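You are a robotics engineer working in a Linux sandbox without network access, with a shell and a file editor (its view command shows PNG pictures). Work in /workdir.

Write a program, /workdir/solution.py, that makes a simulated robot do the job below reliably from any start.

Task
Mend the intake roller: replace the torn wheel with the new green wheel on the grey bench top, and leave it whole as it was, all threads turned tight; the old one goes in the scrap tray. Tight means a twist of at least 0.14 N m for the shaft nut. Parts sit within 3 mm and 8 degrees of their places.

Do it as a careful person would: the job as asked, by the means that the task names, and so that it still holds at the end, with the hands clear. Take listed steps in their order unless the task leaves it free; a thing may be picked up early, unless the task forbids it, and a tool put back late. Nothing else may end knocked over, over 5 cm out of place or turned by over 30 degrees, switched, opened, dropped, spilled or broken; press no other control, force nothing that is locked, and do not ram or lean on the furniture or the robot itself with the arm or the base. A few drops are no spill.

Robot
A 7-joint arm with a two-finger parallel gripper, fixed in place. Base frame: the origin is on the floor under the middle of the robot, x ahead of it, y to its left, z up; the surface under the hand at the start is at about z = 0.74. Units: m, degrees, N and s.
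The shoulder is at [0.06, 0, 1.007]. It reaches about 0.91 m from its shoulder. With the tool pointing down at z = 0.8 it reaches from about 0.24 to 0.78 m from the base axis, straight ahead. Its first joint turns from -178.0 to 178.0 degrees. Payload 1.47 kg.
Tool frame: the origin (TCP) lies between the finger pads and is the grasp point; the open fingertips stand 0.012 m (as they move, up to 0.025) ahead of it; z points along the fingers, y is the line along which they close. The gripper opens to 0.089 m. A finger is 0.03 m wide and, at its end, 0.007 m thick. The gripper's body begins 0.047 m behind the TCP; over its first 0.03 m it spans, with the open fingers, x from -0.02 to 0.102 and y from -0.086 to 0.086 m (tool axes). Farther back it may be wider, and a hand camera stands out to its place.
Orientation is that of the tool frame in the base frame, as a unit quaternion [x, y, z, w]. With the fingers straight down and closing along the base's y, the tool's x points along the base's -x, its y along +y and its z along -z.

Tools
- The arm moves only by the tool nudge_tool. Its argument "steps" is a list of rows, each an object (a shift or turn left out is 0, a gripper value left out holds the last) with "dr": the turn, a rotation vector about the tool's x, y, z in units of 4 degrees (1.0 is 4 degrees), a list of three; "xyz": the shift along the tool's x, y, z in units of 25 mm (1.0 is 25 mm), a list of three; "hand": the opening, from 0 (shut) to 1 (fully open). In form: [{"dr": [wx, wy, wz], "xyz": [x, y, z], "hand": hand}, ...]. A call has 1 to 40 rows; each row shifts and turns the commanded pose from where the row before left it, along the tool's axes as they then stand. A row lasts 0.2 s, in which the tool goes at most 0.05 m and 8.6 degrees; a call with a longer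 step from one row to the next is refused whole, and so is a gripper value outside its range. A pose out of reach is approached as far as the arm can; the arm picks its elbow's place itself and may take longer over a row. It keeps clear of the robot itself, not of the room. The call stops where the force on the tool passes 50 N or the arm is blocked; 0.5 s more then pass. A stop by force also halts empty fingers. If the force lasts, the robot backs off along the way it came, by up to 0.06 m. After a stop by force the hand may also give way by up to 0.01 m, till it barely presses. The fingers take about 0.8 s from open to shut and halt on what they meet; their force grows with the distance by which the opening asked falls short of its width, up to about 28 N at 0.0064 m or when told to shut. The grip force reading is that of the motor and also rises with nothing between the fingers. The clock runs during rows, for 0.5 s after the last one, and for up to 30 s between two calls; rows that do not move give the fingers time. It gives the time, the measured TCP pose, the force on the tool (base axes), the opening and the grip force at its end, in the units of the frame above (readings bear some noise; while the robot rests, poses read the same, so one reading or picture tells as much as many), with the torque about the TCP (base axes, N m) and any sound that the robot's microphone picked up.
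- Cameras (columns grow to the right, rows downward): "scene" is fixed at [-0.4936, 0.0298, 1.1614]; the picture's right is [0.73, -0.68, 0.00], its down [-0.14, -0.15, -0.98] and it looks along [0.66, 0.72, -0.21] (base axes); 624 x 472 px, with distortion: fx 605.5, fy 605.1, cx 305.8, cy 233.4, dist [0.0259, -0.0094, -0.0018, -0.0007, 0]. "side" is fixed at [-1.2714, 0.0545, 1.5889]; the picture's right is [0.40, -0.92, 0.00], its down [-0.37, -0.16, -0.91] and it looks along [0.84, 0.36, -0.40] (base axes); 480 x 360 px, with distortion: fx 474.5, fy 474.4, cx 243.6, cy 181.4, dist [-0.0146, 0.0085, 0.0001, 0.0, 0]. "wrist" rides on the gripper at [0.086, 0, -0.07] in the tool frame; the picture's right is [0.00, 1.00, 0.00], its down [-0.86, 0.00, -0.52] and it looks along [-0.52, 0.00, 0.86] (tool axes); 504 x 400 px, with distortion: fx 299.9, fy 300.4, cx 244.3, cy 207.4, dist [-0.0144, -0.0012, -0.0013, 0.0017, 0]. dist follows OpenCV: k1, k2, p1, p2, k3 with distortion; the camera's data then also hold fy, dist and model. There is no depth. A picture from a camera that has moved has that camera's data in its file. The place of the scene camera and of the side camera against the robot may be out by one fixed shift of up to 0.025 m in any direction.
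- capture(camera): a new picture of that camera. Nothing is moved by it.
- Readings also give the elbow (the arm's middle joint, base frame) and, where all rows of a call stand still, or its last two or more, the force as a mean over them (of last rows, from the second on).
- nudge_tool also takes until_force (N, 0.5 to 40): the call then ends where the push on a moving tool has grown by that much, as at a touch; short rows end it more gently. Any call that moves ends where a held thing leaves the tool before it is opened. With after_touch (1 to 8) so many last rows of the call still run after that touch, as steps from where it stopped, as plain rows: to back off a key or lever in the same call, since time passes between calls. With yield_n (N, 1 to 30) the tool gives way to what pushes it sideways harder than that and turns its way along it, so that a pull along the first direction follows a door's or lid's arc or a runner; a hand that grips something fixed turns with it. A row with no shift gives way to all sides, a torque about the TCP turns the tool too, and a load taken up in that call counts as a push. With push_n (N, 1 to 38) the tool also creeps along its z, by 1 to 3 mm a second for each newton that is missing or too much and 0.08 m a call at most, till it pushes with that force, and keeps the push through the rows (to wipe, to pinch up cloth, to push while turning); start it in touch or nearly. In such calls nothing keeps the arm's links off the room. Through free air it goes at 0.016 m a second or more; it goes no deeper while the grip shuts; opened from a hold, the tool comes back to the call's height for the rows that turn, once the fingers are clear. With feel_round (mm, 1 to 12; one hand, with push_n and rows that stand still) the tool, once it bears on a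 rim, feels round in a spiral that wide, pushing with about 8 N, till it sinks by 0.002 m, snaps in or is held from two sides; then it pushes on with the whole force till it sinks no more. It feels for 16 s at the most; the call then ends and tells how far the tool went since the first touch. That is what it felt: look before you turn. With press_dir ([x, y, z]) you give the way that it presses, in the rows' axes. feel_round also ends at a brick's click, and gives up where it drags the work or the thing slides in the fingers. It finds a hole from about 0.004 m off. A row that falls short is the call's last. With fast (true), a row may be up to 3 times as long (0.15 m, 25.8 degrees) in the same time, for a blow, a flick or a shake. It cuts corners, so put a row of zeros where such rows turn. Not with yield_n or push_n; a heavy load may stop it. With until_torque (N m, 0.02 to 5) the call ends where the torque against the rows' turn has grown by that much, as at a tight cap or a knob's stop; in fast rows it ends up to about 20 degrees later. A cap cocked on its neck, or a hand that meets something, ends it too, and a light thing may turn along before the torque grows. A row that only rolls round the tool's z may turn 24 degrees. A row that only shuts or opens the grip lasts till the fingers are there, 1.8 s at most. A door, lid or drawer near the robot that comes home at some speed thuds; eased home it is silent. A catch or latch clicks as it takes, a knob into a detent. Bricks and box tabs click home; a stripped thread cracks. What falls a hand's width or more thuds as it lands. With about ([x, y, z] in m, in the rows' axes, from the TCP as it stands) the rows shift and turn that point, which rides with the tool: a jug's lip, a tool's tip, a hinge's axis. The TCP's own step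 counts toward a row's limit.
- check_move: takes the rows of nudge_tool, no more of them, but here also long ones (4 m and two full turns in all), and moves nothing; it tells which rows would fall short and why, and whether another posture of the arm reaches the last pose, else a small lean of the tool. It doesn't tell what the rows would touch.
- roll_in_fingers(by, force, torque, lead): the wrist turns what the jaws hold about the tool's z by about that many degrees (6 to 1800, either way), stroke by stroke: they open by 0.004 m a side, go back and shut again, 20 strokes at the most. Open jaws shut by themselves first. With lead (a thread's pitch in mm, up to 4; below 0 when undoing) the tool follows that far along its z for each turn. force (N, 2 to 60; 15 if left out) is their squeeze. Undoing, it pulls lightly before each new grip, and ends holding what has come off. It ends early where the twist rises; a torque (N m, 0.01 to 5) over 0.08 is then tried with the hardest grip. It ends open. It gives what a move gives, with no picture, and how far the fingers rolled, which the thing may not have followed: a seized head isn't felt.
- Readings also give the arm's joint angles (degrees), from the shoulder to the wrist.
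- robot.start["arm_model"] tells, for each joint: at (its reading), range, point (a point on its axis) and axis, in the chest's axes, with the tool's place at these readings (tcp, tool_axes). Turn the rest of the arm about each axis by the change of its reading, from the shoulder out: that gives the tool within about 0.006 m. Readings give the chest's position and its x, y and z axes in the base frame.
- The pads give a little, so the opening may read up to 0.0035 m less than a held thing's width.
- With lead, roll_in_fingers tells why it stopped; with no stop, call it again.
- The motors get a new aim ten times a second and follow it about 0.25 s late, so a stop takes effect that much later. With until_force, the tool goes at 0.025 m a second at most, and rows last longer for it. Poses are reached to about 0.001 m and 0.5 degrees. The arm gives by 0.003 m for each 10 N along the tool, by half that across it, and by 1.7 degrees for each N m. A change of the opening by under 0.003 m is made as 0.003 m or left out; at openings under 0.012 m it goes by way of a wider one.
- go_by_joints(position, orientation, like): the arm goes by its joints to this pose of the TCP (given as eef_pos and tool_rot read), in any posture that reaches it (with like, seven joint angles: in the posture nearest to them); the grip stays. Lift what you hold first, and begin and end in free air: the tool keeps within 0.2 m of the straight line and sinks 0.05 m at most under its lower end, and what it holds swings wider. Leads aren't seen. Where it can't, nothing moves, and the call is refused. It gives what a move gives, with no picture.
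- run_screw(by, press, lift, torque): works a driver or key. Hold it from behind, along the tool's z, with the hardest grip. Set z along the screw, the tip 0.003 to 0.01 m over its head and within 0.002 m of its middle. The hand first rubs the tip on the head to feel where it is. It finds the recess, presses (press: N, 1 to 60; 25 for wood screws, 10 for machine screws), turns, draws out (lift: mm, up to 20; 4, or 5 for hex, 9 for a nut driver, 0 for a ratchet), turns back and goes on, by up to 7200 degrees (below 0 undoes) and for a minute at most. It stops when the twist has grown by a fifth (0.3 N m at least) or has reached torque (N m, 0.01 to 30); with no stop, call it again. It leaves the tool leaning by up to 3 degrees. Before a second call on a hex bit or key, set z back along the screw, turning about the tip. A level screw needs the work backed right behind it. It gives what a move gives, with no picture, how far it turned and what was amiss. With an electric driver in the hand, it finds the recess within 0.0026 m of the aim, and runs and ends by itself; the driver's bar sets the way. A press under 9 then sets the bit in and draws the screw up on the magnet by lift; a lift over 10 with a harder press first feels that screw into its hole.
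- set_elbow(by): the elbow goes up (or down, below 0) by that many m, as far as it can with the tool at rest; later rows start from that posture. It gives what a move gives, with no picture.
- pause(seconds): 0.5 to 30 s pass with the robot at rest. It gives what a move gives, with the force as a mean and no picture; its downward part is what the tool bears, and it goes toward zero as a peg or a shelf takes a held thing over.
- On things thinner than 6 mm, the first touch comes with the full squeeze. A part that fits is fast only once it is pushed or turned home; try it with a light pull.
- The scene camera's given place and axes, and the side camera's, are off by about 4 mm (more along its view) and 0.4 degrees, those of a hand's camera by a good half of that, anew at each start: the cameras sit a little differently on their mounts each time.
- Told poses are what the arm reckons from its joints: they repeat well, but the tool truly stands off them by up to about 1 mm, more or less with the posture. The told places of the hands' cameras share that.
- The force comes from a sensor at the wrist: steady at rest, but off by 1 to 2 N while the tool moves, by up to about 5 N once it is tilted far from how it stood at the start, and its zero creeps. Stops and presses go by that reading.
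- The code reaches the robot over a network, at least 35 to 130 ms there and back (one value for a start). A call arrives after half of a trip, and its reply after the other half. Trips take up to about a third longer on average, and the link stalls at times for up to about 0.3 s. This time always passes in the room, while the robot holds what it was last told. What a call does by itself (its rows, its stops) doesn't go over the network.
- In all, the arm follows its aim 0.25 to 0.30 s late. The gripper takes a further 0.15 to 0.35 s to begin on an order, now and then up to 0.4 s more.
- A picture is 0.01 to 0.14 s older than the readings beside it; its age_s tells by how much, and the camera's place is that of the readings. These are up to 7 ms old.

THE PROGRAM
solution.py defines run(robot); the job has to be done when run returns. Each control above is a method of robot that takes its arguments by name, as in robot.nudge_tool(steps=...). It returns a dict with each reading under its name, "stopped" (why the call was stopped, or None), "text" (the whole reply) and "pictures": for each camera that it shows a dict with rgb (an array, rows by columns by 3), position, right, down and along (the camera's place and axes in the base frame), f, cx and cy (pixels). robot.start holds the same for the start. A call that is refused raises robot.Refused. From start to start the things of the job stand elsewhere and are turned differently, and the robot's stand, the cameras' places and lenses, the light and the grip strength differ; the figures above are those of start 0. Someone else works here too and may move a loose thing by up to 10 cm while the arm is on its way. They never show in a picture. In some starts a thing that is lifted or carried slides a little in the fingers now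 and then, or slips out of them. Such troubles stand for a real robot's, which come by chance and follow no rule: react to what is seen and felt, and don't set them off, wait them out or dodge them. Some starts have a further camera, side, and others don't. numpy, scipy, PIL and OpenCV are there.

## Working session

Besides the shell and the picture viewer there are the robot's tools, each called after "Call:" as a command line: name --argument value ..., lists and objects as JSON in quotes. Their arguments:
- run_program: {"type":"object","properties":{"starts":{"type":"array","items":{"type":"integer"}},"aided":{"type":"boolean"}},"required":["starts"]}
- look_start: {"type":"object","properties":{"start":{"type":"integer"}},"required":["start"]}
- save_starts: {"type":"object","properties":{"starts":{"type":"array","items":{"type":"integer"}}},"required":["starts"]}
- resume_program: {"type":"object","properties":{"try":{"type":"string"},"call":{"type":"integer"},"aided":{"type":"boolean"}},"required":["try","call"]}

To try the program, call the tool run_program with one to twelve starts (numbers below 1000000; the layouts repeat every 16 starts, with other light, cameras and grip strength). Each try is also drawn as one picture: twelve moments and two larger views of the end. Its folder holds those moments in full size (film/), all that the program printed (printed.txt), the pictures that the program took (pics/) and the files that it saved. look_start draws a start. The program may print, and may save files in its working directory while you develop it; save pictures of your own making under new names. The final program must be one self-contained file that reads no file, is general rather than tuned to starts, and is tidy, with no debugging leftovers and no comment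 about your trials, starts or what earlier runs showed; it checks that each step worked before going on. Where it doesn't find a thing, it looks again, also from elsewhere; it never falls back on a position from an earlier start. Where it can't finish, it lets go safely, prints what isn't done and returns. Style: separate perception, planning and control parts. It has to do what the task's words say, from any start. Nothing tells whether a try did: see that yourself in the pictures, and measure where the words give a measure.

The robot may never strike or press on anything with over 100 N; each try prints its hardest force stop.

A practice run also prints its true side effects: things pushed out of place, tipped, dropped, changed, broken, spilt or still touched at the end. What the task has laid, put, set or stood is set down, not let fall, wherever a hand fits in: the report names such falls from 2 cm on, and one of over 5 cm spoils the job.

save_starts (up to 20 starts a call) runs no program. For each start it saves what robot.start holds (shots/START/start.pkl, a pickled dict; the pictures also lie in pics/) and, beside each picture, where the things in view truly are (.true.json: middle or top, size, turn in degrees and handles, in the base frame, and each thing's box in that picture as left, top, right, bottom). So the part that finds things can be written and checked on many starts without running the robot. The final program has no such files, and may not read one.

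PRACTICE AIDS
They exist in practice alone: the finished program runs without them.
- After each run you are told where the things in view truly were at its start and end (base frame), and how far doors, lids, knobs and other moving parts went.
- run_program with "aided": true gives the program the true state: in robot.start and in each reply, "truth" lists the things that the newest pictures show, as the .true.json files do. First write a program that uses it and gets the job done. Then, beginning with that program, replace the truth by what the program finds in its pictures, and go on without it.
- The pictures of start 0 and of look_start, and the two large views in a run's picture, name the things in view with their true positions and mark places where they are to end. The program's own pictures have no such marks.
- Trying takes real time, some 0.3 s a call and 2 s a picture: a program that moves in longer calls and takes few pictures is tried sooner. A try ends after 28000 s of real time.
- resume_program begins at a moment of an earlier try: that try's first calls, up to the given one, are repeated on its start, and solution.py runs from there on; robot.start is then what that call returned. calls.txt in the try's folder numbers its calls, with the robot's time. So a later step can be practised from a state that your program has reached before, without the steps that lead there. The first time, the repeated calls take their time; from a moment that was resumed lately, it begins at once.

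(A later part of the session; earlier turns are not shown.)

```bash
cd /workdir && wc -l src/*.py dev/*.py dev/*.sh && cat src/a_geometry.py src/b_view.py
```

```text
   287 src/a_geometry.py
   223 src/b_view.py
   263 src/c_find.py
   138 src/d_plan.py
   127 src/e_arm.py
   129 src/f_scout.py
   294 src/g_job.py
    19 dev/e1.py
    29 dev/e2.py
    23 dev/e3.py
    27 dev/e4.py
    32 dev/e5.py
    30 dev/e6.py
     4 dev/ed.py
     7 dev/f.py
    22 dev/geo.py
    59 dev/lib0.py
    13 dev/mont.py
    15 dev/state.py
    34 dev/t.py
    17 dev/t1.py
    26 dev/t2.py
    29 dev/t3.py
    11 dev/t4.py
    29 dev/t5.py
    23 dev/t6.py
    17 dev/t7.py
    10 dev/t8.py
     8 dev/t9.py
     7 dev/v.py
    65 dev/wrap.py
    34 dev/x.py
     2 dev/L.sh
     1 dev/lg.sh
     1 dev/mk.sh
  2055 total
"""Mend the intake roller: swap its torn wheel for the new one and rebuild it.

The nut and the parts above the torn wheel are taken off and set down on free
bench, the torn wheel is laid in the scrap tray, and the stack is built up again
with the new wheel before the nut is turned tight.

Layout of this file: geometry and models, perception, planning, control, the job.
Units are m, degrees, N and s; places are in the base frame unless said otherwise.
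"""
import itertools
from dataclasses import dataclass
from functools import partial

import cv2
import numpy as np
from scipy import ndimage
from scipy.optimize import least_squares
from scipy.spatial.transform import Rotation

# ======================================================================
# Geometry and models
# ======================================================================

X, Y, UP = np.eye(3)
LEVEL = np.array([1.0, 1.0, 0.0])
SHOULDER = np.array([0.06, 0.0, 1.007])
NOMINAL_BENCH = 0.74


def turn(degrees):
    """Rotation matrix of a rotation vector given in degrees."""
    return Rotation.from_rotvec(np.radians(degrees)).as_matrix()


def turn_of(matrix):
    return np.degrees(Rotation.from_matrix(matrix).as_rotvec())


def swing(source, target):
    """The shortest rotation that takes one unit vector to another."""
    axis = np.cross(source, target)
    size = np.linalg.norm(axis)
    if size < 1e-9:
        return np.eye(3)
    return turn(axis / size * np.degrees(np.arctan2(size, source @ target)))


def angle_between(first, second):
    return np.degrees(np.arctan2(np.linalg.norm(np.cross(first, second)), first @ second))


def wrap(angle, period=360.0):
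    return (angle + period / 2) % period - period / 2


def heading(azimuth):
    return np.array([np.cos(np.radians(azimuth)), np.sin(np.radians(azimuth)), 0.0])


def azimuth_of(vector):
    return np.degrees(np.arctan2(vector[1], vector[0]))


def bearing(point):
    """Azimuth of a point as seen from the shoulder."""
    return azimuth_of(point - SHOULDER)


def span(first, second):
    """Level distance between two points."""
    return np.linalg.norm((np.asarray(first) - second)[..., :2], axis=-1)


def at_height(point, z):
    return np.array([point[0], point[1], z])


@dataclass(frozen=True, eq=False)
class Pose:
    """A frame: its origin p and its axes as the columns of R."""
    p: np.ndarray
    R: np.ndarray

    @staticmethod
    def upright(point, yaw=0.0):
        return Pose(np.array(point, float), turn(UP * yaw))

    def __matmul__(self, other):
        return Pose(self.p + self.R @ other.p, self.R @ other.R)

    def inverse(self):
        return Pose(-self.R.T @ self.p, self.R.T)

    def outward(self, points):
        return points @ self.R.T + self.p

    def inward(self, points):
        return (points - self.p) @ self.R

    def shifted(self, shift):
        return Pose(self.p + shift, self.R)

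    def at_height(self, z):
        return Pose(at_height(self.p, z), self.R)

    def turned(self, rotation, about):
        return Pose(about + rotation @ (self.p - about), rotation @ self.R)

    @property
    def axis(self):
        return self.R[:, 2]

    @property
    def yaw(self):
        return azimuth_of(self.R[:, 0])


def circle(radius, count):
    """Points and outward normals round a circle."""
    angles = (np.arange(count) + 0.5) * 2 * np.pi / count
    normals = np.column_stack([np.cos(angles), np.sin(angles)])
    return radius * normals, normals


def segment(start, end, count):
    """Points along a line, short of its ends, with normals to its right."""
    start, end = np.asarray(start), np.asarray(end)
    along = (end - start) / np.linalg.norm(end - start)
    shares = (np.arange(count) + 1.0) / (count + 1)
    return start + shares[:, None] * (end - start), np.tile([along[1], -along[0]], (count, 1))


def polygon(corners, count):
    return join([segment(a, b, count) for a, b in zip(corners, np.roll(corners, -1, axis=0))])


def join(outlines):
    return tuple(np.concatenate(column) for column in zip(*outlines))


def hollow(outline):
    return outline[0], -outline[1]


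class Prism:
    """A flat outline drawn out along z, with its origin in the middle of its foot.

    The outlines' normals point away from the material, and `solid` tells where
    the material is. The edge points are those of both ends and, on a round prism,
    those of the mantle, which show as its silhouette.
    """
    MANTLE_LINES = 48

    def __init__(self, colour, radius, height, solid, outlines, bottom=0.0, bevel=0.0007, is_round=True):
        self.colour, self.radius, self.height, self.solid, self.is_round = colour, radius, height, solid, is_round
        self.slab = (bottom + 1.5 * bevel, height - 1.5 * bevel)
        self.middle = UP * height / 2
        rings = [(join(outlines), z, False) for z in (height - bevel, bottom + bevel)]
        if is_round:
            rings += [(circle(radius, self.MANTLE_LINES), z, True) for z in np.linspace(bottom, height, 11)[1:-1]]
        self.points = np.concatenate([np.insert(ring[0], 2, z, axis=1) for ring, z, _ in rings])
        self.normals = np.concatenate([np.insert(ring[1], 2, 0, axis=1) for ring, _, _ in rings])
        self.mantle = np.concatenate([np.full(len(ring[0]), flag) for ring, _, flag in rings])
        self.tangents = np.where(self.mantle[:, None], UP, np.cross(UP, self.normals))

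    @property
    def width(self):
        return 2 * self.radius

    def hides(self, points, eye):
        """Which points (own frame) have material between them and the eye."""
        rays = eye - points
        rays /= np.linalg.norm(rays, axis=1, keepdims=True)
        rise = np.where(np.abs(rays[:, 2]) < 1e-6, 1e-6, rays[:, 2])
        ends = np.sort((np.array(self.slab) - points[:, 2:]) / rise[:, None], axis=1)
        nearest = np.sum((self.middle - points) * rays, axis=1)
        size = np.hypot(self.radius, self.height / 2)
        first = np.maximum(ends[:, 0], np.maximum(nearest - size, 0.0))
        last = np.minimum(ends[:, 1], nearest + size)
        steps = first[:, None] + (last - first)[:, None] * np.linspace(0, 1, 14) ** 1.5
        track = points[:, None, :2] + steps[..., None] * rays[:, None, :2]
        return (last > first) & self.solid(track).any(axis=1)


HEX_BORE = 0.0067       # half the bore's width across its flats; a flat faces each part's x
HEX_FACES = np.array([heading(60 * k)[:2] for k in range(6)])
HEX_OUTLINE = hollow(polygon([heading(60 * k + 30)[:2] * HEX_BORE / np.cos(np.pi / 6)
                              for k in range(6)], 5))


def outside_hex(xy):
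    return (xy @ HEX_FACES.T).max(axis=-1) > HEX_BORE


def hex_ring(colour, radius, height):
    return Prism(colour, radius, height,
                 lambda xy: (np.linalg.norm(xy, axis=-1) < radius) & outside_hex(xy),
                 [circle(radius, 48), HEX_OUTLINE])


def spoked_wheel(colour):
    tyre, rim, hub, half_spoke = 0.0254, 0.0217, 0.0105, 0.0011
    spokes = [(heading(60 * k + 2.7)[:2] * hub, heading(60 * k + 21.9)[:2] * rim) for k in range(6)]
    sides = [segment(root, tip, 1)[1][0] for root, tip in spokes]

    def solid(xy):
        radius = np.linalg.norm(xy, axis=-1)
        filled = (radius > rim) | (radius < hub)
        for (root, tip), side in zip(spokes, sides):
            filled |= (np.abs((xy - root) @ side) < half_spoke) & (xy @ (tip - root) > 0)
        return filled & (radius < tyre) & outside_hex(xy)

    flanks = []
    for (root, tip), side in zip(spokes, sides):
        shift = side * half_spoke
        flanks += [segment(root + shift, tip + shift, 4), segment(tip - shift, root - shift, 4)]
    return Prism(colour, tyre, 0.022, solid,
                 [circle(tyre, 66), hollow(circle(rim, 54)), circle(hub, 24), HEX_OUTLINE, *flanks])


def knurled_nut():
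    radius, bore = 0.014, 0.0045
    return Prism("gold", radius, 0.015,
                 lambda xy: np.abs(np.linalg.norm(xy, axis=-1) - (radius + bore) / 2) < (radius - bore) / 2,
                 [circle(radius, 60), hollow(circle(bore, 24))], bottom=0.005, bevel=0.0005)


def block(colour, half_x, half_y, height, wall=np.inf):
    def solid(xy):
        depth = ([half_x, half_y] - np.abs(xy)).min(axis=-1)
        return (depth > 0) & (depth < wall)

    corners = np.array([[1, -1], [1, 1], [-1, 1], [-1, -1]]) * [half_x, half_y]
    return Prism(colour, np.hypot(half_x, half_y), height, solid, [polygon(corners, 24)], is_round=False)


WHEEL = spoked_wheel("green")
TORN_WHEEL = spoked_wheel("dark")
SPACER = hex_ring("dull", 0.0105, 0.020)
COLLAR = hex_ring("blue", 0.014, 0.012)
PULLEY = hex_ring("dark", 0.020, 0.016)
NUT = knurled_nut()
PLATE = block("red", 0.0602, 0.042, 0.006)
BOSS = block("red", 0.024, 0.020, 0.030)
TRAY = block("gold", 0.065, 0.065, 0.040, wall=0.004)
TRAY_FLOOR = 0.004

NAMES = ("pulley", "bottom wheel", "lower spacer", "middle wheel", "upper spacer", "top wheel", "collar", "nut")
STACK = (PULLEY, WHEEL, SPACER, WHEEL, SPACER, WHEEL, COLLAR, NUT)
SEATS = (0.030, 0.046, 0.068, 0.088, 0.110, 0.1295, 0.1512, 0.1651)   # their feet above the bench
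HEX_TOP = 0.161         # where the shaft's hexagon gives way to the threaded stud
STUD_TOP = 0.174
SHAFT_RADIUS = 0.0074
SHAFT = Prism("dull", SHAFT_RADIUS, HEX_TOP, lambda xy: ~outside_hex(xy * 1.05), [circle(SHAFT_RADIUS, 12)])
STUD = Prism("dull", 0.004, STUD_TOP, lambda xy: np.linalg.norm(xy, axis=-1) < 0.004, [circle(0.004, 12)])
THREAD_PITCH = 0.00125

FULL_OPENING = 0.089
HALF_FINGER = 0.015


def finger_reach(opening):
    """How far the fingertips stand ahead of the TCP: they swing on links."""
    link, splay = 0.055, 0.0355
    now = splay - (FULL_OPENING - opening) / 2
    return 0.012 + np.sqrt(link ** 2 - now ** 2) - np.sqrt(link ** 2 - splay ** 2)


def finger_boxes(opening):
    """The fingers and their links as boxes (low and high corner) in the tool frame."""
    tip, pad, knuckle = finger_reach(opening), opening / 2, 0.054 + 0.37 * opening
    left = np.array([[[-0.016, pad, tip - 0.042], [0.016, pad + 0.0075, tip]],
                     [[-0.009, pad, tip - 0.042], [0.009, pad + 0.016, tip - 0.006]],
                     [[-0.015, pad, tip - 0.060], [0.015, pad + 0.028, tip - 0.034]],
                     [[-0.015, 0.020, -0.100], [0.015, knuckle, tip - 0.048]]])
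    right = left.copy()
    right[:, :, 1] = -left[:, ::-1, 1]
    return np.concatenate([left, right])


HAND_BOXES = np.array([[[-0.025, -0.050, -0.080], [0.025, 0.050, -0.046]],     # palm
                       [[-0.033, -0.053, -0.125], [0.033, 0.053, -0.080]],     # body
                       [[-0.040, -0.050, -0.290], [0.040, 0.050, -0.125]],     # flange and wrist
                       [[-0.058, -0.018, -0.125], [-0.030, 0.018, -0.085]],    # box on the back
                       [[0.073, -0.015, -0.105], [0.108, 0.015, -0.066]],      # camera
                       [[0.030, -0.008, -0.135], [0.085, 0.008, -0.090]]])     # its bracket


# ======================================================================
# Perception
# ======================================================================

class Picture:
    """The pixels of one picture, its lens, and what is read from them."""

    def __init__(self, data):
        self.rgb = np.asarray(data["rgb"], np.float32)
        self.matrix = np.array([[data["f"], 0, data["cx"]], [0, data.get("fy", data["f"]), data["cy"]], [0, 0, 1]])
        self.distortion = np.array(data.get("dist", np.zeros(5)), float)
        self.smooth = cv2.GaussianBlur(self.rgb, (0, 0), 0.8)
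        self.tones = np.sqrt(self.smooth + 12.0)
        plain = self.smooth[(np.ptp(self.smooth, axis=2) < 0.35 * self.smooth.max(axis=2))
                            & (self.smooth.max(axis=2) > 60)]
        self.balanced = self.smooth / (np.median(plain, axis=0) if len(plain) > 500 else 128.0)
        self.colours = self._name_colours()
        self._flow = self._edge_flow()
        self._blurred_flow = {}

    def _name_colours(self):
        """Masks of the job's colours; the grey of the bench counts as 1."""
        r, g, b = np.moveaxis(self.balanced + 0.03, 2, 0)
        masks = {"green": (g > 1.35 * r) & (g > 1.5 * b),
                 "red": (r > 1.9 * g) & (r > 1.9 * b) & (g < 1.6 * b),
                 "gold": (r > 2.4 * b) & (g > 1.7 * b) & (g > 0.48 * r) & (g < r),
                 "blue": (b > 1.7 * r) & (b > 1.2 * g)}
        dim = self.balanced.max(axis=2) < 0.7
        masks["dull"] = ~(masks["green"] | masks["blue"] | masks["red"] | (masks["gold"] & ~dim))
        masks["dark"] = masks["dull"] & dim
        return {name: mask.astype(np.float32) for name, mask in masks.items()}

    def _edge_flow(self):
        """Edge directions as doubled angles, of length 1 on clear edges and 0 on plain ground."""
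        gx = cv2.Sobel(self.tones, cv2.CV_32F, 1, 0, scale=1 / 8)
        gy = cv2.Sobel(self.tones, cv2.CV_32F, 0, 1, scale=1 / 8)
        xx, yy, xy = (gx * gx).mean(axis=2), (gy * gy).mean(axis=2), (gx * gy).mean(axis=2)
        crest = cv2.dilate(xx + yy, np.ones((3, 3), np.uint8))
        return np.dstack([xx - yy, 2 * xy]) / (crest + 0.12 ** 2)[..., None]

    def pixels(self, local):
        """Where points given in the camera's frame appear."""
        depth = np.maximum(local[..., 2], 1e-3)
        x, y = np.clip(local[..., 0] / depth, -2, 2), np.clip(local[..., 1] / depth, -2, 2)
        k1, k2, p1, p2, k3 = self.distortion
        r = x * x + y * y
        gain = 1 + r * (k1 + r * (k2 + r * k3))
        u = x * gain + 2 * p1 * x * y + p2 * (r + 2 * x * x)
        v = y * gain + p1 * (r + 2 * y * y) + 2 * p2 * x * y
        return np.stack([u, v], axis=-1) * np.diag(self.matrix)[:2] + self.matrix[:2, 2]

    def rays(self, pixels):
        flat = cv2.undistortPoints(np.asarray(pixels, float).reshape(-1, 1, 2), self.matrix, self.distortion)
        return np.column_stack([flat[:, 0], np.ones(len(flat))])

    def contains(self, pixels, margin=3):
        limits = np.array(self.rgb.shape[1::-1]) - 1 - margin
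        return ((pixels >= margin) & (pixels <= limits)).all(axis=-1)

    @staticmethod
    def sample(layer, pixels):
        """Values of a picture layer at an array of pixels; 0 outside it."""
        where = [pixels[..., 1], pixels[..., 0]]
        if layer.ndim == 2:
            return ndimage.map_coordinates(layer, where, order=1)
        return np.stack([ndimage.map_coordinates(layer[..., k], where, order=1)
                         for k in range(layer.shape[2])], axis=-1)

    def agreement(self, pixels, normals, blur):
        """From -1 to 1: how well edges near these pixels run across the given normals."""
        if blur not in self._blurred_flow:
            self._blurred_flow[blur] = cv2.GaussianBlur(self._flow, (0, 0), blur)
        flow = self.sample(self._blurred_flow[blur], pixels)
        nx, ny = normals[..., 0], normals[..., 1]
        return flow[..., 0] * (nx * nx - ny * ny) + flow[..., 1] * 2 * nx * ny

    def nearest_edges(self, pixels, normals, reach, by_colour):
        """Offsets along the normals to the nearest clear edge, and weights for them.

        With by_colour a change of brightness alone, as at a shadow, is no edge.
        """
        step = 0.5
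        offsets = np.arange(-reach - 1.0, reach + 1.01, step)
        profile = self.sample(self.smooth, pixels[:, None] + offsets[:, None] * normals[:, None])
        if by_colour:
            profile = profile - profile.min(axis=2, keepdims=True)
        slope = np.sqrt(((profile[:, 2:] - profile[:, :-2]) ** 2).mean(axis=2))
        before, middle, after, offsets = slope[:, :-2], slope[:, 1:-1], slope[:, 2:], offsets[2:-2]
        merit = middle * ((middle >= before) & (middle >= after)) * np.exp(-(offsets / reach) ** 2)
        best = np.arange(len(pixels)), merit.argmax(axis=1)
        bend = np.minimum(before[best] - 2 * middle[best] + after[best], -1e-6)
        fraction = np.clip((before[best] - after[best]) / (2 * bend), -0.5, 0.5)
        return offsets[best[1]] + step * fraction, merit[best] ** 2 / (merit[best] ** 2 + 8.0 ** 2)


@dataclass(frozen=True, eq=False)
class View:
    """A picture with the camera's pose and, for the wrist camera, the hand's state."""
    picture: Picture
    camera: Pose
    tool: Pose = None
    opening: float = FULL_OPENING

    def remounted(self, mount):
        return View(self.picture, self.tool @ mount, self.tool, self.opening)

    def project(self, points):
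        return self.picture.pixels(self.camera.inward(points))

    def on_level(self, pixels, z):
        """The points at height z that these pixels look at."""
        rays = self.picture.rays(pixels) @ self.camera.R.T
        return self.camera.p + rays * (z - self.camera.p[2]) / np.minimum(rays[:, 2:], -1e-3)

    def shows(self, points, bodies=(), margin=0.0005):
        """Which points lie in the picture and not behind a finger or one of the bodies."""
        shown = self.picture.contains(self.project(points))
        for body in bodies:
            shown &= ~body.shape.hides(body.pose.inward(points), body.pose.inward(self.camera.p))
        if self.tool is not None:
            eye = self.tool.inward(self.camera.p)
            rays = self.tool.inward(points) - eye
            rays[np.abs(rays) < 1e-9] = 1e-9
            for low, high in finger_boxes(self.opening):
                a, b = (low - margin - eye) / rays, (high + margin - eye) / rays
                enter, leave = np.minimum(a, b).max(axis=-1), np.maximum(a, b).min(axis=-1)
                shown &= ~((enter < leave) & (enter < 1) & (leave > 0))
        return shown

    def share(self, colour, points):
        """The share of the points (last but one axis) that appear in this colour."""
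        return self.picture.sample(self.picture.colours[colour], self.project(points)).mean(axis=-1)

    def project_edges(self, points, tangents):
        pixels = self.project(points)
        along = self.project(points + 1e-4 * tangents) - pixels
        along /= np.linalg.norm(along, axis=-1, keepdims=True) + 1e-12
        return pixels, along[..., ::-1] * [1, -1]


def told_camera(data):
    axes = np.column_stack([data["right"], data["down"], data["along"]])
    return Pose(np.array(data["position"], float), Rotation.from_matrix(axes).as_matrix())


@dataclass(frozen=True, eq=False)
class Body:
    shape: Prism
    pose: Pose

    @property
    def middle(self):
        return self.pose.outward(self.shape.middle)

    def moved(self, shift=(0, 0, 0), rotation=(0, 0, 0)):
        """Turned about its own middle, then shifted."""
        return Body(self.shape, self.pose.turned(turn(rotation), self.middle).shifted(np.asarray(shift)))

    def visible_edges(self, view, others=()):
        """A mask of the shape's edge points that the view can show; of a block, only its silhouette."""
        shape = self.shape
        sight = self.pose.inward(view.camera.p) - shape.points
        across, facing = np.linalg.norm(sight[:, :2], axis=1), np.sum(sight * shape.normals, axis=1)
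        if shape.is_round:
            grazing = np.abs(facing) < across * np.sin(np.pi / shape.MANTLE_LINES)
            mask, hiding = ~shape.mantle | (grazing & (across > 0.7 * np.abs(sight[:, 2]))), {self, *others}
        else:
            mask, hiding = (facing > 0) == (shape.points[:, 2] < shape.height / 2), set(others) - {self}
        mask[mask] = view.shows(self.pose.outward((shape.points + 1e-4 * shape.normals)[mask]), hiding)
        return mask

    def edges(self, mask):
        return self.pose.outward(self.shape.points[mask]), self.shape.tangents[mask] @ self.pose.R.T

    def skin(self, mask):
        """Points just inside these edges."""
        return self.pose.outward((self.shape.points - 0.0012 * self.shape.normals)[mask])


def support(view, body, others=()):
    """From about 0 to 1: how much of the body's outline the picture bears out, in the right colour."""
    mask = body.visible_edges(view, others)
    if mask.sum() < 12:
        return 0.0
    agreement = view.picture.agreement(*view.project_edges(*body.edges(mask)), 0.5).mean()
    return float(agreement * colour_weight(view, body.shape, body.skin(mask)))


def colour_weight(view, shape, points):
    """1 where at least half of the points show the shape's colour, and less below that."""
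    return np.minimum(view.share(shape.colour, points) / 0.5, 1.0)


def fit_edges(scene, spreads, reaches=(3.0, 2.0, 1.5), others=()):
    """Fit model outlines to picture edges.

    scene(x) lists (view, bodies) for the parameters x, which are expected to lie
    within `spreads` of zero. Edges are sought within each reach (pixels) in turn.
    The other bodies only hide edges.
    """
    spreads = np.asarray(spreads, float)
    x = np.zeros(len(spreads))
    for reach in reaches:
        targets = []
        for view, bodies in scene(x * spreads):
            for body in bodies:
                mask = body.visible_edges(view, [*bodies, *others])
                pixels, normals = view.project_edges(*body.edges(mask))
                offsets, weights = view.picture.nearest_edges(pixels, normals, reach, not body.shape.is_round)
                targets.append((body.shape.points[mask], pixels + offsets[:, None] * normals, normals, weights))

        def misfit(trial, targets=targets, scale=reach / 3):
            placed = [(view, body) for view, bodies in scene(trial * spreads) for body in bodies]
            terms = [trial]
            for (view, body), (points, found, normals, weights) in zip(placed, targets):
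                gaps = np.sum((view.project(body.pose.outward(points)) - found) * normals, axis=1)
                terms.append(np.sign(gaps) * scale * np.sqrt(weights * np.log1p((gaps / scale) ** 2)))
            return np.concatenate(terms)

        x = least_squares(misfit, x, max_nfev=12, ftol=1e-4).x
    return x * spreads
```

```bash
cd /workdir && cat src/c_find.py src/d_plan.py
```

```text
def grid(half, step, first=X, second=Y):
    """Offsets on a square grid along two axes."""
    ticks = np.arange(-round(half / step), round(half / step) + 1) * step
    return (ticks[:, None, None] * first + ticks[None, :, None] * second).reshape(-1, 3)


def ring(radius, z, count=16):
    return np.insert(circle(radius, count)[0], 2, z, axis=1)


def blobs(mask, least_area):
    """The connected patches of a mask, each as (mask, area, centre)."""
    count, labels, stats, centres = cv2.connectedComponentsWithStats(mask.astype(np.uint8))
    return [(labels == k, stats[k, cv2.CC_STAT_AREA], centres[k])
            for k in range(1, count) if stats[k, cv2.CC_STAT_AREA] >= least_area]


def grown(mask, pixels):
    """A mask widened by so many pixels, or narrowed if below zero."""
    kernel = cv2.getStructuringElement(cv2.MORPH_ELLIPSE, (2 * abs(pixels) + 1,) * 2)
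    return (cv2.dilate if pixels > 0 else cv2.erode)(mask.astype(np.uint8), kernel) > 0


def silhouette(view, clouds):
    """A mask of the convex outlines of some clouds of points."""
    mask = np.zeros(view.picture.rgb.shape[:2], np.uint8)
    for points in clouds:
        cv2.fillConvexPoly(mask, cv2.convexHull(np.round(view.project(points)).astype(np.int32)), 1)
    return mask > 0


def covered(view, bodies):
    """A mask of the pixels that show the fingers or one of the bodies."""
    fingers = [view.tool.outward(np.array(list(itertools.product(*box.T)))) for box in finger_boxes(view.opening)]
    outlines = [body.pose.outward(body.shape.points) for body in bodies]
    return grown(silhouette(view, fingers), 7) | grown(silhouette(view, outlines), 3)


def stack_body(base, index, shape=None):
    return Body(shape or STACK[index], base.shifted(UP * SEATS[index]))


def roller_bodies(base, shapes=STACK):
    """The roller's plate and the given parts on its shaft."""
    return [Body(PLATE, base)] + [stack_body(base, index, shape) for index, shape in enumerate(shapes)]


def spot_roller(view, bench):
    """Rough pose of the whole roller by its colours (red plate, green wheels, gold nut), or None."""
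    plate = np.insert(PLATE.points[:96:4, :2], 2, PLATE.height, axis=1)
    nut = ring(0.009, SEATS[-1] + NUT.height - 0.002)
    wheels = np.concatenate([ring(0.0235, seat + 0.018) for seat, shape in zip(SEATS, STACK) if shape is WHEEL])
    best_score, best = 0.12, None
    for _, _, centre in blobs(grown(view.picture.colours["red"], 2), 120):
        middle = at_height(view.on_level(centre, bench + 0.01)[0], bench)
        if span(middle, SHOULDER) > 0.95:
            continue
        places = (middle + grid(0.07, 0.004))[:, None]
        stack = view.share("gold", places + nut) * np.sqrt(view.share("green", places + wheels))
        for yaw in range(0, 180, 6):
            edge = plate @ turn(UP * yaw).T
            score = stack * (view.share("red", places + edge * [0.87, 0.87, 1])
                             - 0.5 * view.share("red", places + edge * [1.15, 1.15, 1]))
            if score.max() > best_score:
                best_score, best = score.max(), Pose.upright(places[score.argmax(), 0], yaw)
    return best


def fit_roller_and_mount(views, base, mount, reaches):
    """Refine the whole roller's pose together with the camera's place on the hand."""
    def unpack(x):
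        return Pose.upright(base.p + x[:3], base.yaw + x[3]), Pose(mount.p + x[4:7], turn(x[7:]) @ mount.R)

    def scene(x):
        trial_base, trial_mount = unpack(x)
        bodies = roller_bodies(trial_base)
        return [(view.remounted(trial_mount), [bodies[0], *bodies[-3:]]) for view in views]

    return unpack(fit_edges(scene, [0.01] * 3 + [4] + [0.004] * 3 + [0.3] * 3, reaches))


def refit_roller(view, base, shapes, held):
    """The roller's level place as this view has it."""
    def scene(x):
        bodies = roller_bodies(base.shifted(at_height(x, 0)), shapes)
        return [(view, [bodies[0], *bodies[-2:]])]

    return base.shifted(at_height(fit_edges(scene, [0.001] * 2, others=[held, Body(SHAFT, base)]), 0))


def greenness(views, base, index):
    """The share of a stacked wheel's tyre that looks green."""
    tyre = base.outward(ring(WHEEL.radius + 0.0003, SEATS[index] + WHEEL.height / 2, 36))
    seen = [view.picture.sample(view.picture.colours["green"],
                                view.project(tyre[view.shows(tyre, roller_bodies(base))])) for view in views]
    return np.concatenate(seen).mean()


def match(view, guesses, shifts, refine, others=(), tries=3):
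    """The best fitting of some guessed bodies, each tried at all shifts, and its support."""
    ranked = []
    for body in guesses:
        shown = np.flatnonzero(body.visible_edges(view, others))
        if len(shown) < 12:
            continue
        shown = shown[::1 + len(shown) // 170]
        points, tangents = body.edges(shown)
        normals = view.project_edges(points, tangents)[1]
        scores = (view.picture.agreement(view.project(points + shifts[:, None]), normals, 1.0).mean(axis=1)
                  * colour_weight(view, body.shape, body.skin(shown[::3]) + shifts[:, None]))
        ranked.append((scores.max(), body.moved(shifts[scores.argmax()])))
    ranked.sort(key=lambda entry: -entry[0])
    fitted = [refine(body) for _, body in ranked[:tries]]
    return max(((body, support(view, body, others)) for body in fitted), key=lambda entry: entry[1],
               default=(None, 0.0))


def turned_ways(body):
    """A resting body, turned on the spot to each yaw that looks different."""
    if body.shape is NUT or abs(body.pose.axis[2]) < 0.9:
        return [body]
    return [body.moved(rotation=UP * yaw) for yaw in range(0, 60 if body.shape.is_round else 90, 5)]


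def fallen_ways(shape, place):
    """The shape upside down or on its side on a place."""
    flipped = [body.moved(rotation=X * 180) for body in turned_ways(Body(shape, Pose.upright(place))) if shape in (WHEEL, TORN_WHEEL)]
    lying = Body(shape, Pose.upright(place)).moved(UP * (shape.radius - shape.height / 2), Y * 90)
    return flipped + [lying.moved(rotation=UP * yaw) for yaw in range(0, 360 if shape is NUT else 180, 10)]


def locate_resting(view, guesses, doubt, others=()):
    """Fit a thing at rest, which is within `doubt` of one of the guesses, and give its support."""
    def refine(body):
        def placed(x):
            return body.moved(x[:3], UP * x[3])
        reaches = (2.5, 1.5) if body.shape.is_round else (16, 8, 3, 1.5)
        return placed(fit_edges(lambda x: [(view, [placed(x)])], [0.004, 0.004, 0.0003, 5], reaches, others))

    pixel = np.linalg.norm(guesses[0].middle - view.camera.p) / view.picture.matrix[0, 0]
    return match(view, guesses, grid(doubt, 1.5 * pixel), refine, others)


def lies_in(body, tray):
    return bool((np.abs(tray.pose.inward(body.middle)) < [0.05, 0.05, TRAY.height]).all())


def locate_held(view, expected):
    """Fit a part between the pads, where it can only slide and turn in their plane; give its support."""
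    across, closing, along = view.tool.R.T

    def refine(body):
        def placed(x):
            return body.moved(view.tool.R @ x[:3], closing * x[3] + body.pose.axis * x[4])
        return placed(fit_edges(lambda x: [(view, [placed(x)])], [0.002, 0.0003, 0.002, 3, 5], (4, 2.5, 1.5)))

    def guesses(pitches):
        yaws = [0] if expected.shape is NUT else range(-30, 30, 6)
        return [expected.moved(rotation=expected.pose.axis * yaw).moved(rotation=closing * pitch)
                for yaw in yaws for pitch in pitches]

    near = match(view, guesses([0]), grid(0.004, 0.0006, across, along), refine, tries=2)
    far = match(view, guesses(range(-42, 43, 7)), grid(0.014, 0.001, across, along), refine)
    return far if far[1] > near[1] + 0.02 else near


def plain_ground(view):
    """A mask of the grey, edgeless pixels."""
    soft = cv2.GaussianBlur(view.picture.balanced, (0, 0), 1.0)
    shade = np.log(soft + 0.25)
    slope = np.hypot(cv2.Sobel(shade, cv2.CV_32F, 1, 0), cv2.Sobel(shade, cv2.CV_32F, 0, 1)) / 8
    marked = (np.ptp(shade, axis=2) > 0.2) | (soft.mean(axis=2) < 0.2) | (np.linalg.norm(slope, axis=2) > 0.045)
    _, labels, stats, _ = cv2.connectedComponentsWithStats(marked.astype(np.uint8))
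    specks = stats[labels, cv2.CC_STAT_AREA] < 25
    return grown(grown(~marked | specks, -3), 3)


def find_loose(view, shape, bench_map, known):
    """All things of this shape that lie about in a view from above, other than the known bodies."""
    colours = {name: mask > 0 for name, mask in view.picture.colours.items()}
    bench, bench_mask, hidden = bench_map.centre[2], bench_map.mask(view), covered(view, known)
    if shape is SPACER:
        bright = colours["green"] | colours["blue"] | colours["gold"] | colours["red"]
        mask = grown(grown(~bench_mask & ~hidden & ~grown(grown(bright, -1), 4), -3), 3)
    elif shape is TORN_WHEEL:
        mask = grown(grown(grown(colours["dark"] & ~colours["gold"] & ~bench_mask & ~hidden, 2), -7), 5)
    else:
        mask = grown(grown(colours[shape.colour] & ~hidden, 3), -3)
    ground = bench_mask | hidden | colours["red"] | colours["gold"]
    found = []
    for patch, area, centre in blobs(mask, 30):
        place = at_height(view.on_level(centre, bench + 0.7 * shape.height)[0], bench)
        pixel = view.camera.inward(place)[2] / view.picture.matrix[0, 0]
        size = area * pixel ** 2 / (np.pi * shape.radius ** 2)
        if not 0.22 < size < (5.0 if shape is SPACER else 2.5) or bench_map.is_fixture(place):
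            continue
        if ground[grown(patch, 11) & ~grown(patch, 7)].mean() < 0.45:
            continue
        guesses = turned_ways(Body(shape, Pose.upright(place))) + (fallen_ways(shape, place) if shape.is_round else [])
        body, score = locate_resting(view, guesses, max(0.012, 0.5 * shape.radius), known)
        if score > 0.3:
            found.append((body, score))
    return found


class BenchMap:
    """Where round the roller the bench has been seen to be bare."""
    CELL, HALF = 0.005, 0.6

    def __init__(self, centre):
        self.centre = centre
        self.places = centre + grid(self.HALF, self.CELL)
        self.size = (round(np.sqrt(len(self.places))),) * 2
        self.bare = np.zeros(len(self.places), bool)
        self.taken = np.zeros(len(self.places), bool)
        self.fixtures = np.zeros(len(self.places), bool)

    def mask(self, view):
        """The pixels of a view that show bare bench: plain ground that joins bench already known."""
        seeds = self.places[self.bare | ((span(self.places, self.centre) < 0.11) & ~self.taken)]
        pixels = np.round(view.project(seeds[view.shows(seeds)])).astype(int)
        mask = np.zeros(view.picture.rgb.shape[:2], bool)
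        cell = (self.CELL * view.picture.matrix[0, 0] / (view.camera.p[2] - self.centre[2])) ** 2
        patches = [(patch[pixels[:, 1], pixels[:, 0]].sum(), patch, area)
                   for patch, area, _ in blobs(plain_ground(view), 200)]
        most = max((hits for hits, _, _ in patches), default=0)
        for hits, patch, area in patches:
            if hits > 20 and (hits == most or hits * cell > 0.5 * area):
                mask |= patch
        return mask

    def update(self, view, bodies):
        """Enter what a view shows; bench hidden by the known bodies stays as it was."""
        pixels = view.project(self.places)
        hidden = view.picture.sample(grown(covered(view, bodies), 6).astype(np.float32), pixels) > 0
        bare = view.picture.sample(self.mask(view).astype(np.float32), pixels) > 0.5
        seen = view.picture.contains(pixels, 6) & (bare | ~hidden)
        self.bare[seen], self.taken[seen] = bare[seen], ~bare[seen]
        self.fixtures &= ~self.bare

    def _apart_from(self, bodies):
        return np.all([span(self.places, body.middle) > body.shape.radius + 0.02 for body in bodies], axis=0)

    def note_fixtures(self, bodies):
        """Take all that is not bare now, other than these bodies, as no part of the job."""
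        self.fixtures = self.taken & self._apart_from(bodies)

    def is_fixture(self, place):
        return self.fixtures[span(self.places, place) < 0.012].all()

    def clutter(self, bodies):
        """Points on whatever takes up the bench besides these bodies; it is taken to rise steeply from its rim."""
        other = self._apart_from(bodies) & ~self.bare
        taken = grown(grown((self.taken & other).reshape(self.size), -2), 2).ravel()
        depth = ndimage.distance_transform_edt(other.reshape(self.size)).ravel() * self.CELL
        beyond_front_edge = span(self.places, SHOULDER) > 0.38
        return (self.places + UP * (0.02 + 2 * depth[:, None]))[taken & beyond_front_edge & (depth < 0.12)]

    def room(self):
        """For each place, the radius of bare bench round it."""
        return ndimage.distance_transform_edt(self.bare.reshape(self.size)).ravel() * self.CELL



# ======================================================================
# Planning
# ======================================================================

WORK_TILT = 31.0    # so leant, the hand lets the shaft pass before its palm, and its camera looks straight down
TRAVEL = 0.23       # TCP above the bench: a held part clears the whole roller
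OVERVIEW = 0.41
HOVER = 0.05        # above a grasp: the fingertips clear all that lies loose
TIP_GAP = 0.0025    # between the fingertips and what a part rests on
SIDE_GAP = 0.008    # between each open pad and a part that is to be taken
FREE_GAP = 0.004    # and one that has been let go


def tool_axes(azimuth, tilt):
    """The fingers point down and by `tilt` toward the azimuth, and close along a level line."""
    return turn(UP * azimuth) @ turn(-Y * tilt) @ np.diag([1.0, -1.0, -1.0])


def hand_angles(pose):
    """A tool pose's azimuth, counted from its bearing, and its tilt."""
    return wrap(azimuth_of(pose.R[:, 1]) + 90 - bearing(pose.p)), np.degrees(np.arctan2(pose.R[2, 0], -pose.R[2, 2]))


def reach_in_hand(pose):
    """By how much the arm could stretch farther than this pose needs."""
    flange = pose.p - 0.247 * pose.axis - SHOULDER
    along = flange @ pose.axis
    return 0.649 - np.hypot(along, np.linalg.norm(flange - along * pose.axis) - 0.076)


def viewpoint(target, z, short=0.04):
    """A pose at height z from which the camera looks down on a place, with the TCP so far short of it."""
    azimuth = np.clip(bearing(target), -150, 102)
    for radius in np.arange(max(span(target, SHOULDER) - short, 0.33), 0.0, -0.01):
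        pose = Pose(at_height(SHOULDER + radius * heading(azimuth), z), tool_axes(azimuth, WORK_TILT))
        if reach_in_hand(pose) > 0.01:
            return pose
    return pose


def search_route(around):
    """Places and heights from which to look for a thing that was last near this place."""
    ahead, aside = heading(bearing(around)), heading(bearing(around) + 90)
    near = [(around + 0.12 * step, TRAVEL) for step in (-ahead, aside, ahead, -aside)]
    return near + [(around + 0.25 * step, OVERVIEW) for step in (-aside, 0 * aside, aside)]


def arc(start, goal):
    """Poses on the way round the robot from one pose to another, such that the wrist does not wind up."""
    first, last = (np.array([bearing(pose.p), *hand_angles(pose), span(pose.p, SHOULDER), pose.p[2]])
                   for pose in (start, goal))
    count = 1 + int(np.abs(last - first)[:2].max() / 30)
    return [Pose(at_height(SHOULDER + radius * heading(azimuth), z), tool_axes(azimuth + aside, tilt))
            for azimuth, aside, tilt, radius, z in np.linspace(first, last, count + 1)[1:-1]] + [goal]


def grasp_pose(body, azimuth, tilt, gap=TIP_GAP):
    """The tool's pose for holding a standing part, with as much of its height on the pads as will go."""
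    sin, cos = np.sin(np.radians(tilt)), np.cos(np.radians(tilt))
    tip = finger_reach(body.shape.width)
    crossing = -np.sign(tilt) * max(HALF_FINGER - 0.3 * body.shape.height / max(abs(sin), 1e-3), 0.0)
    ahead = crossing * cos + tip * sin
    return Pose(body.pose.p + UP * (HALF_FINGER * abs(sin) + tip * cos + gap) - ahead * heading(azimuth),
                tool_axes(azimuth, tilt))


def carrying_pose(in_hand, place, azimuth):
    """The tool's pose that has a held part upright on a place, with the hand toward the azimuth."""
    pose = Pose.upright(place) @ in_hand.inverse()
    return pose.turned(turn(UP * (azimuth - azimuth_of(pose.R[:, 1]) - 90)), place)


def threading_pose(in_hand, base, height):
    """The tool's pose that has a held part on the shaft's line, its hexagon matching the shaft's."""
    poses = [Pose.upright(base.p + UP * height, base.yaw + 60 * k) @ in_hand.inverse() for k in range(6)]
    return min(poses, key=lambda pose: abs(hand_angles(pose)[0]))


def obstacle_points(bodies, bench):
    """Points on the bodies' outlines, and straight below them down to the bench."""
    tops = []
    for body in bodies:
        points = body.shape.points[~body.shape.mantle | (abs(body.pose.axis[2]) < 0.9)]
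        scales = {PLATE: (1, 0.85, 0.7), TRAY: (1, 0.95)}.get(body.shape, (1,))
        tops += [body.pose.outward(points * [scale, scale, 1]) for scale in scales]
    columns = (np.concatenate(tops)[:, None] - UP * np.arange(0, 0.2, 0.01)[:, None]).reshape(-1, 3)
    columns = columns[columns[:, 2] > bench + 0.003]
    return columns[np.unique(np.round(columns / 0.003), axis=0, return_index=True)[1]]


def clearance(pose, opening, obstacles, enough=0.015):
    """The least distance between the hand and the obstacles, up to what is enough."""
    points = pose.inward(obstacles[span(obstacles, pose.p) < 0.28])
    points = points[(np.abs(points[:, :2]) < 0.11 + enough).all(axis=1)]
    gaps = [np.linalg.norm(np.maximum(np.maximum(low - points, points - high), 0), axis=1).min(initial=enough)
            for low, high in (*finger_boxes(opening), *HAND_BOXES)]
    return min(gaps)


def ranked_poses(options, opening, obstacles, bench):
    """Of (pose, cost) options those that are free and in reach from travel height down, the best first."""
    rated = []
    for pose, cost in options:
        spare = min(reach_in_hand(pose), reach_in_hand(pose.at_height(bench + TRAVEL)))
        room = clearance(pose, opening, obstacles) if spare > 0.002 else 0.0
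        if room > 0.002:
            rated.append((cost + (hand_angles(pose)[0] / 90) ** 2 + 0.015 / room + 0.005 / spare, pose))
    return [pose for _, pose in sorted(rated, key=lambda entry: entry[0])]


def grasp_options(body, tilt):
    """Ways to take a standing part, each with a cost that favours the given tilt."""
    return [(grasp_pose(body, bearing(body.pose.p) + aside, lean, TIP_GAP + higher),
             2.5 * (lean != tilt or higher > 0) + abs(lean - tilt) / 60 + 200 * higher)
            for aside in range(-130, 131, 10)
            for lean in (WORK_TILT, 45, 20, 10, 0, -15)
            for higher in (0.0, PLATE.height - 0.001)]


def parking_places(shape, bench_map, base, bodies):
    """Places on bare bench for a part, the best first: near the roller and well away from a look-alike."""
    radius, from_roller = span(bench_map.places, SHOULDER), span(bench_map.places, base.p)
    room = bench_map.room()
    cost = from_roller + 2 * np.maximum(0.09 - room, 0) + np.maximum(radius - span(base.p, SHOULDER) + 0.04, 0)
    backdrop = base.p - 0.12 * heading(bearing(base.p))
    cost += 2 * np.maximum(0.10 - span(bench_map.places, backdrop), 0)
    good = (room > 0.04) & (radius > 0.40) & (radius < 0.67) & (from_roller > 0.125)
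    for body in bodies:
        gap = span(bench_map.places, body.middle) - body.shape.radius
        good &= gap > 0.055
        cost += np.maximum((0.18 if body.shape is shape else 0.075) - gap, 0)
    places = []
    for place in bench_map.places[good][np.argsort(cost[good])]:
        if len(places) < 12 and bearing(place) < 102 and all(span(place, other) > 0.03 for other in places):
            places.append(place)
    return places
```

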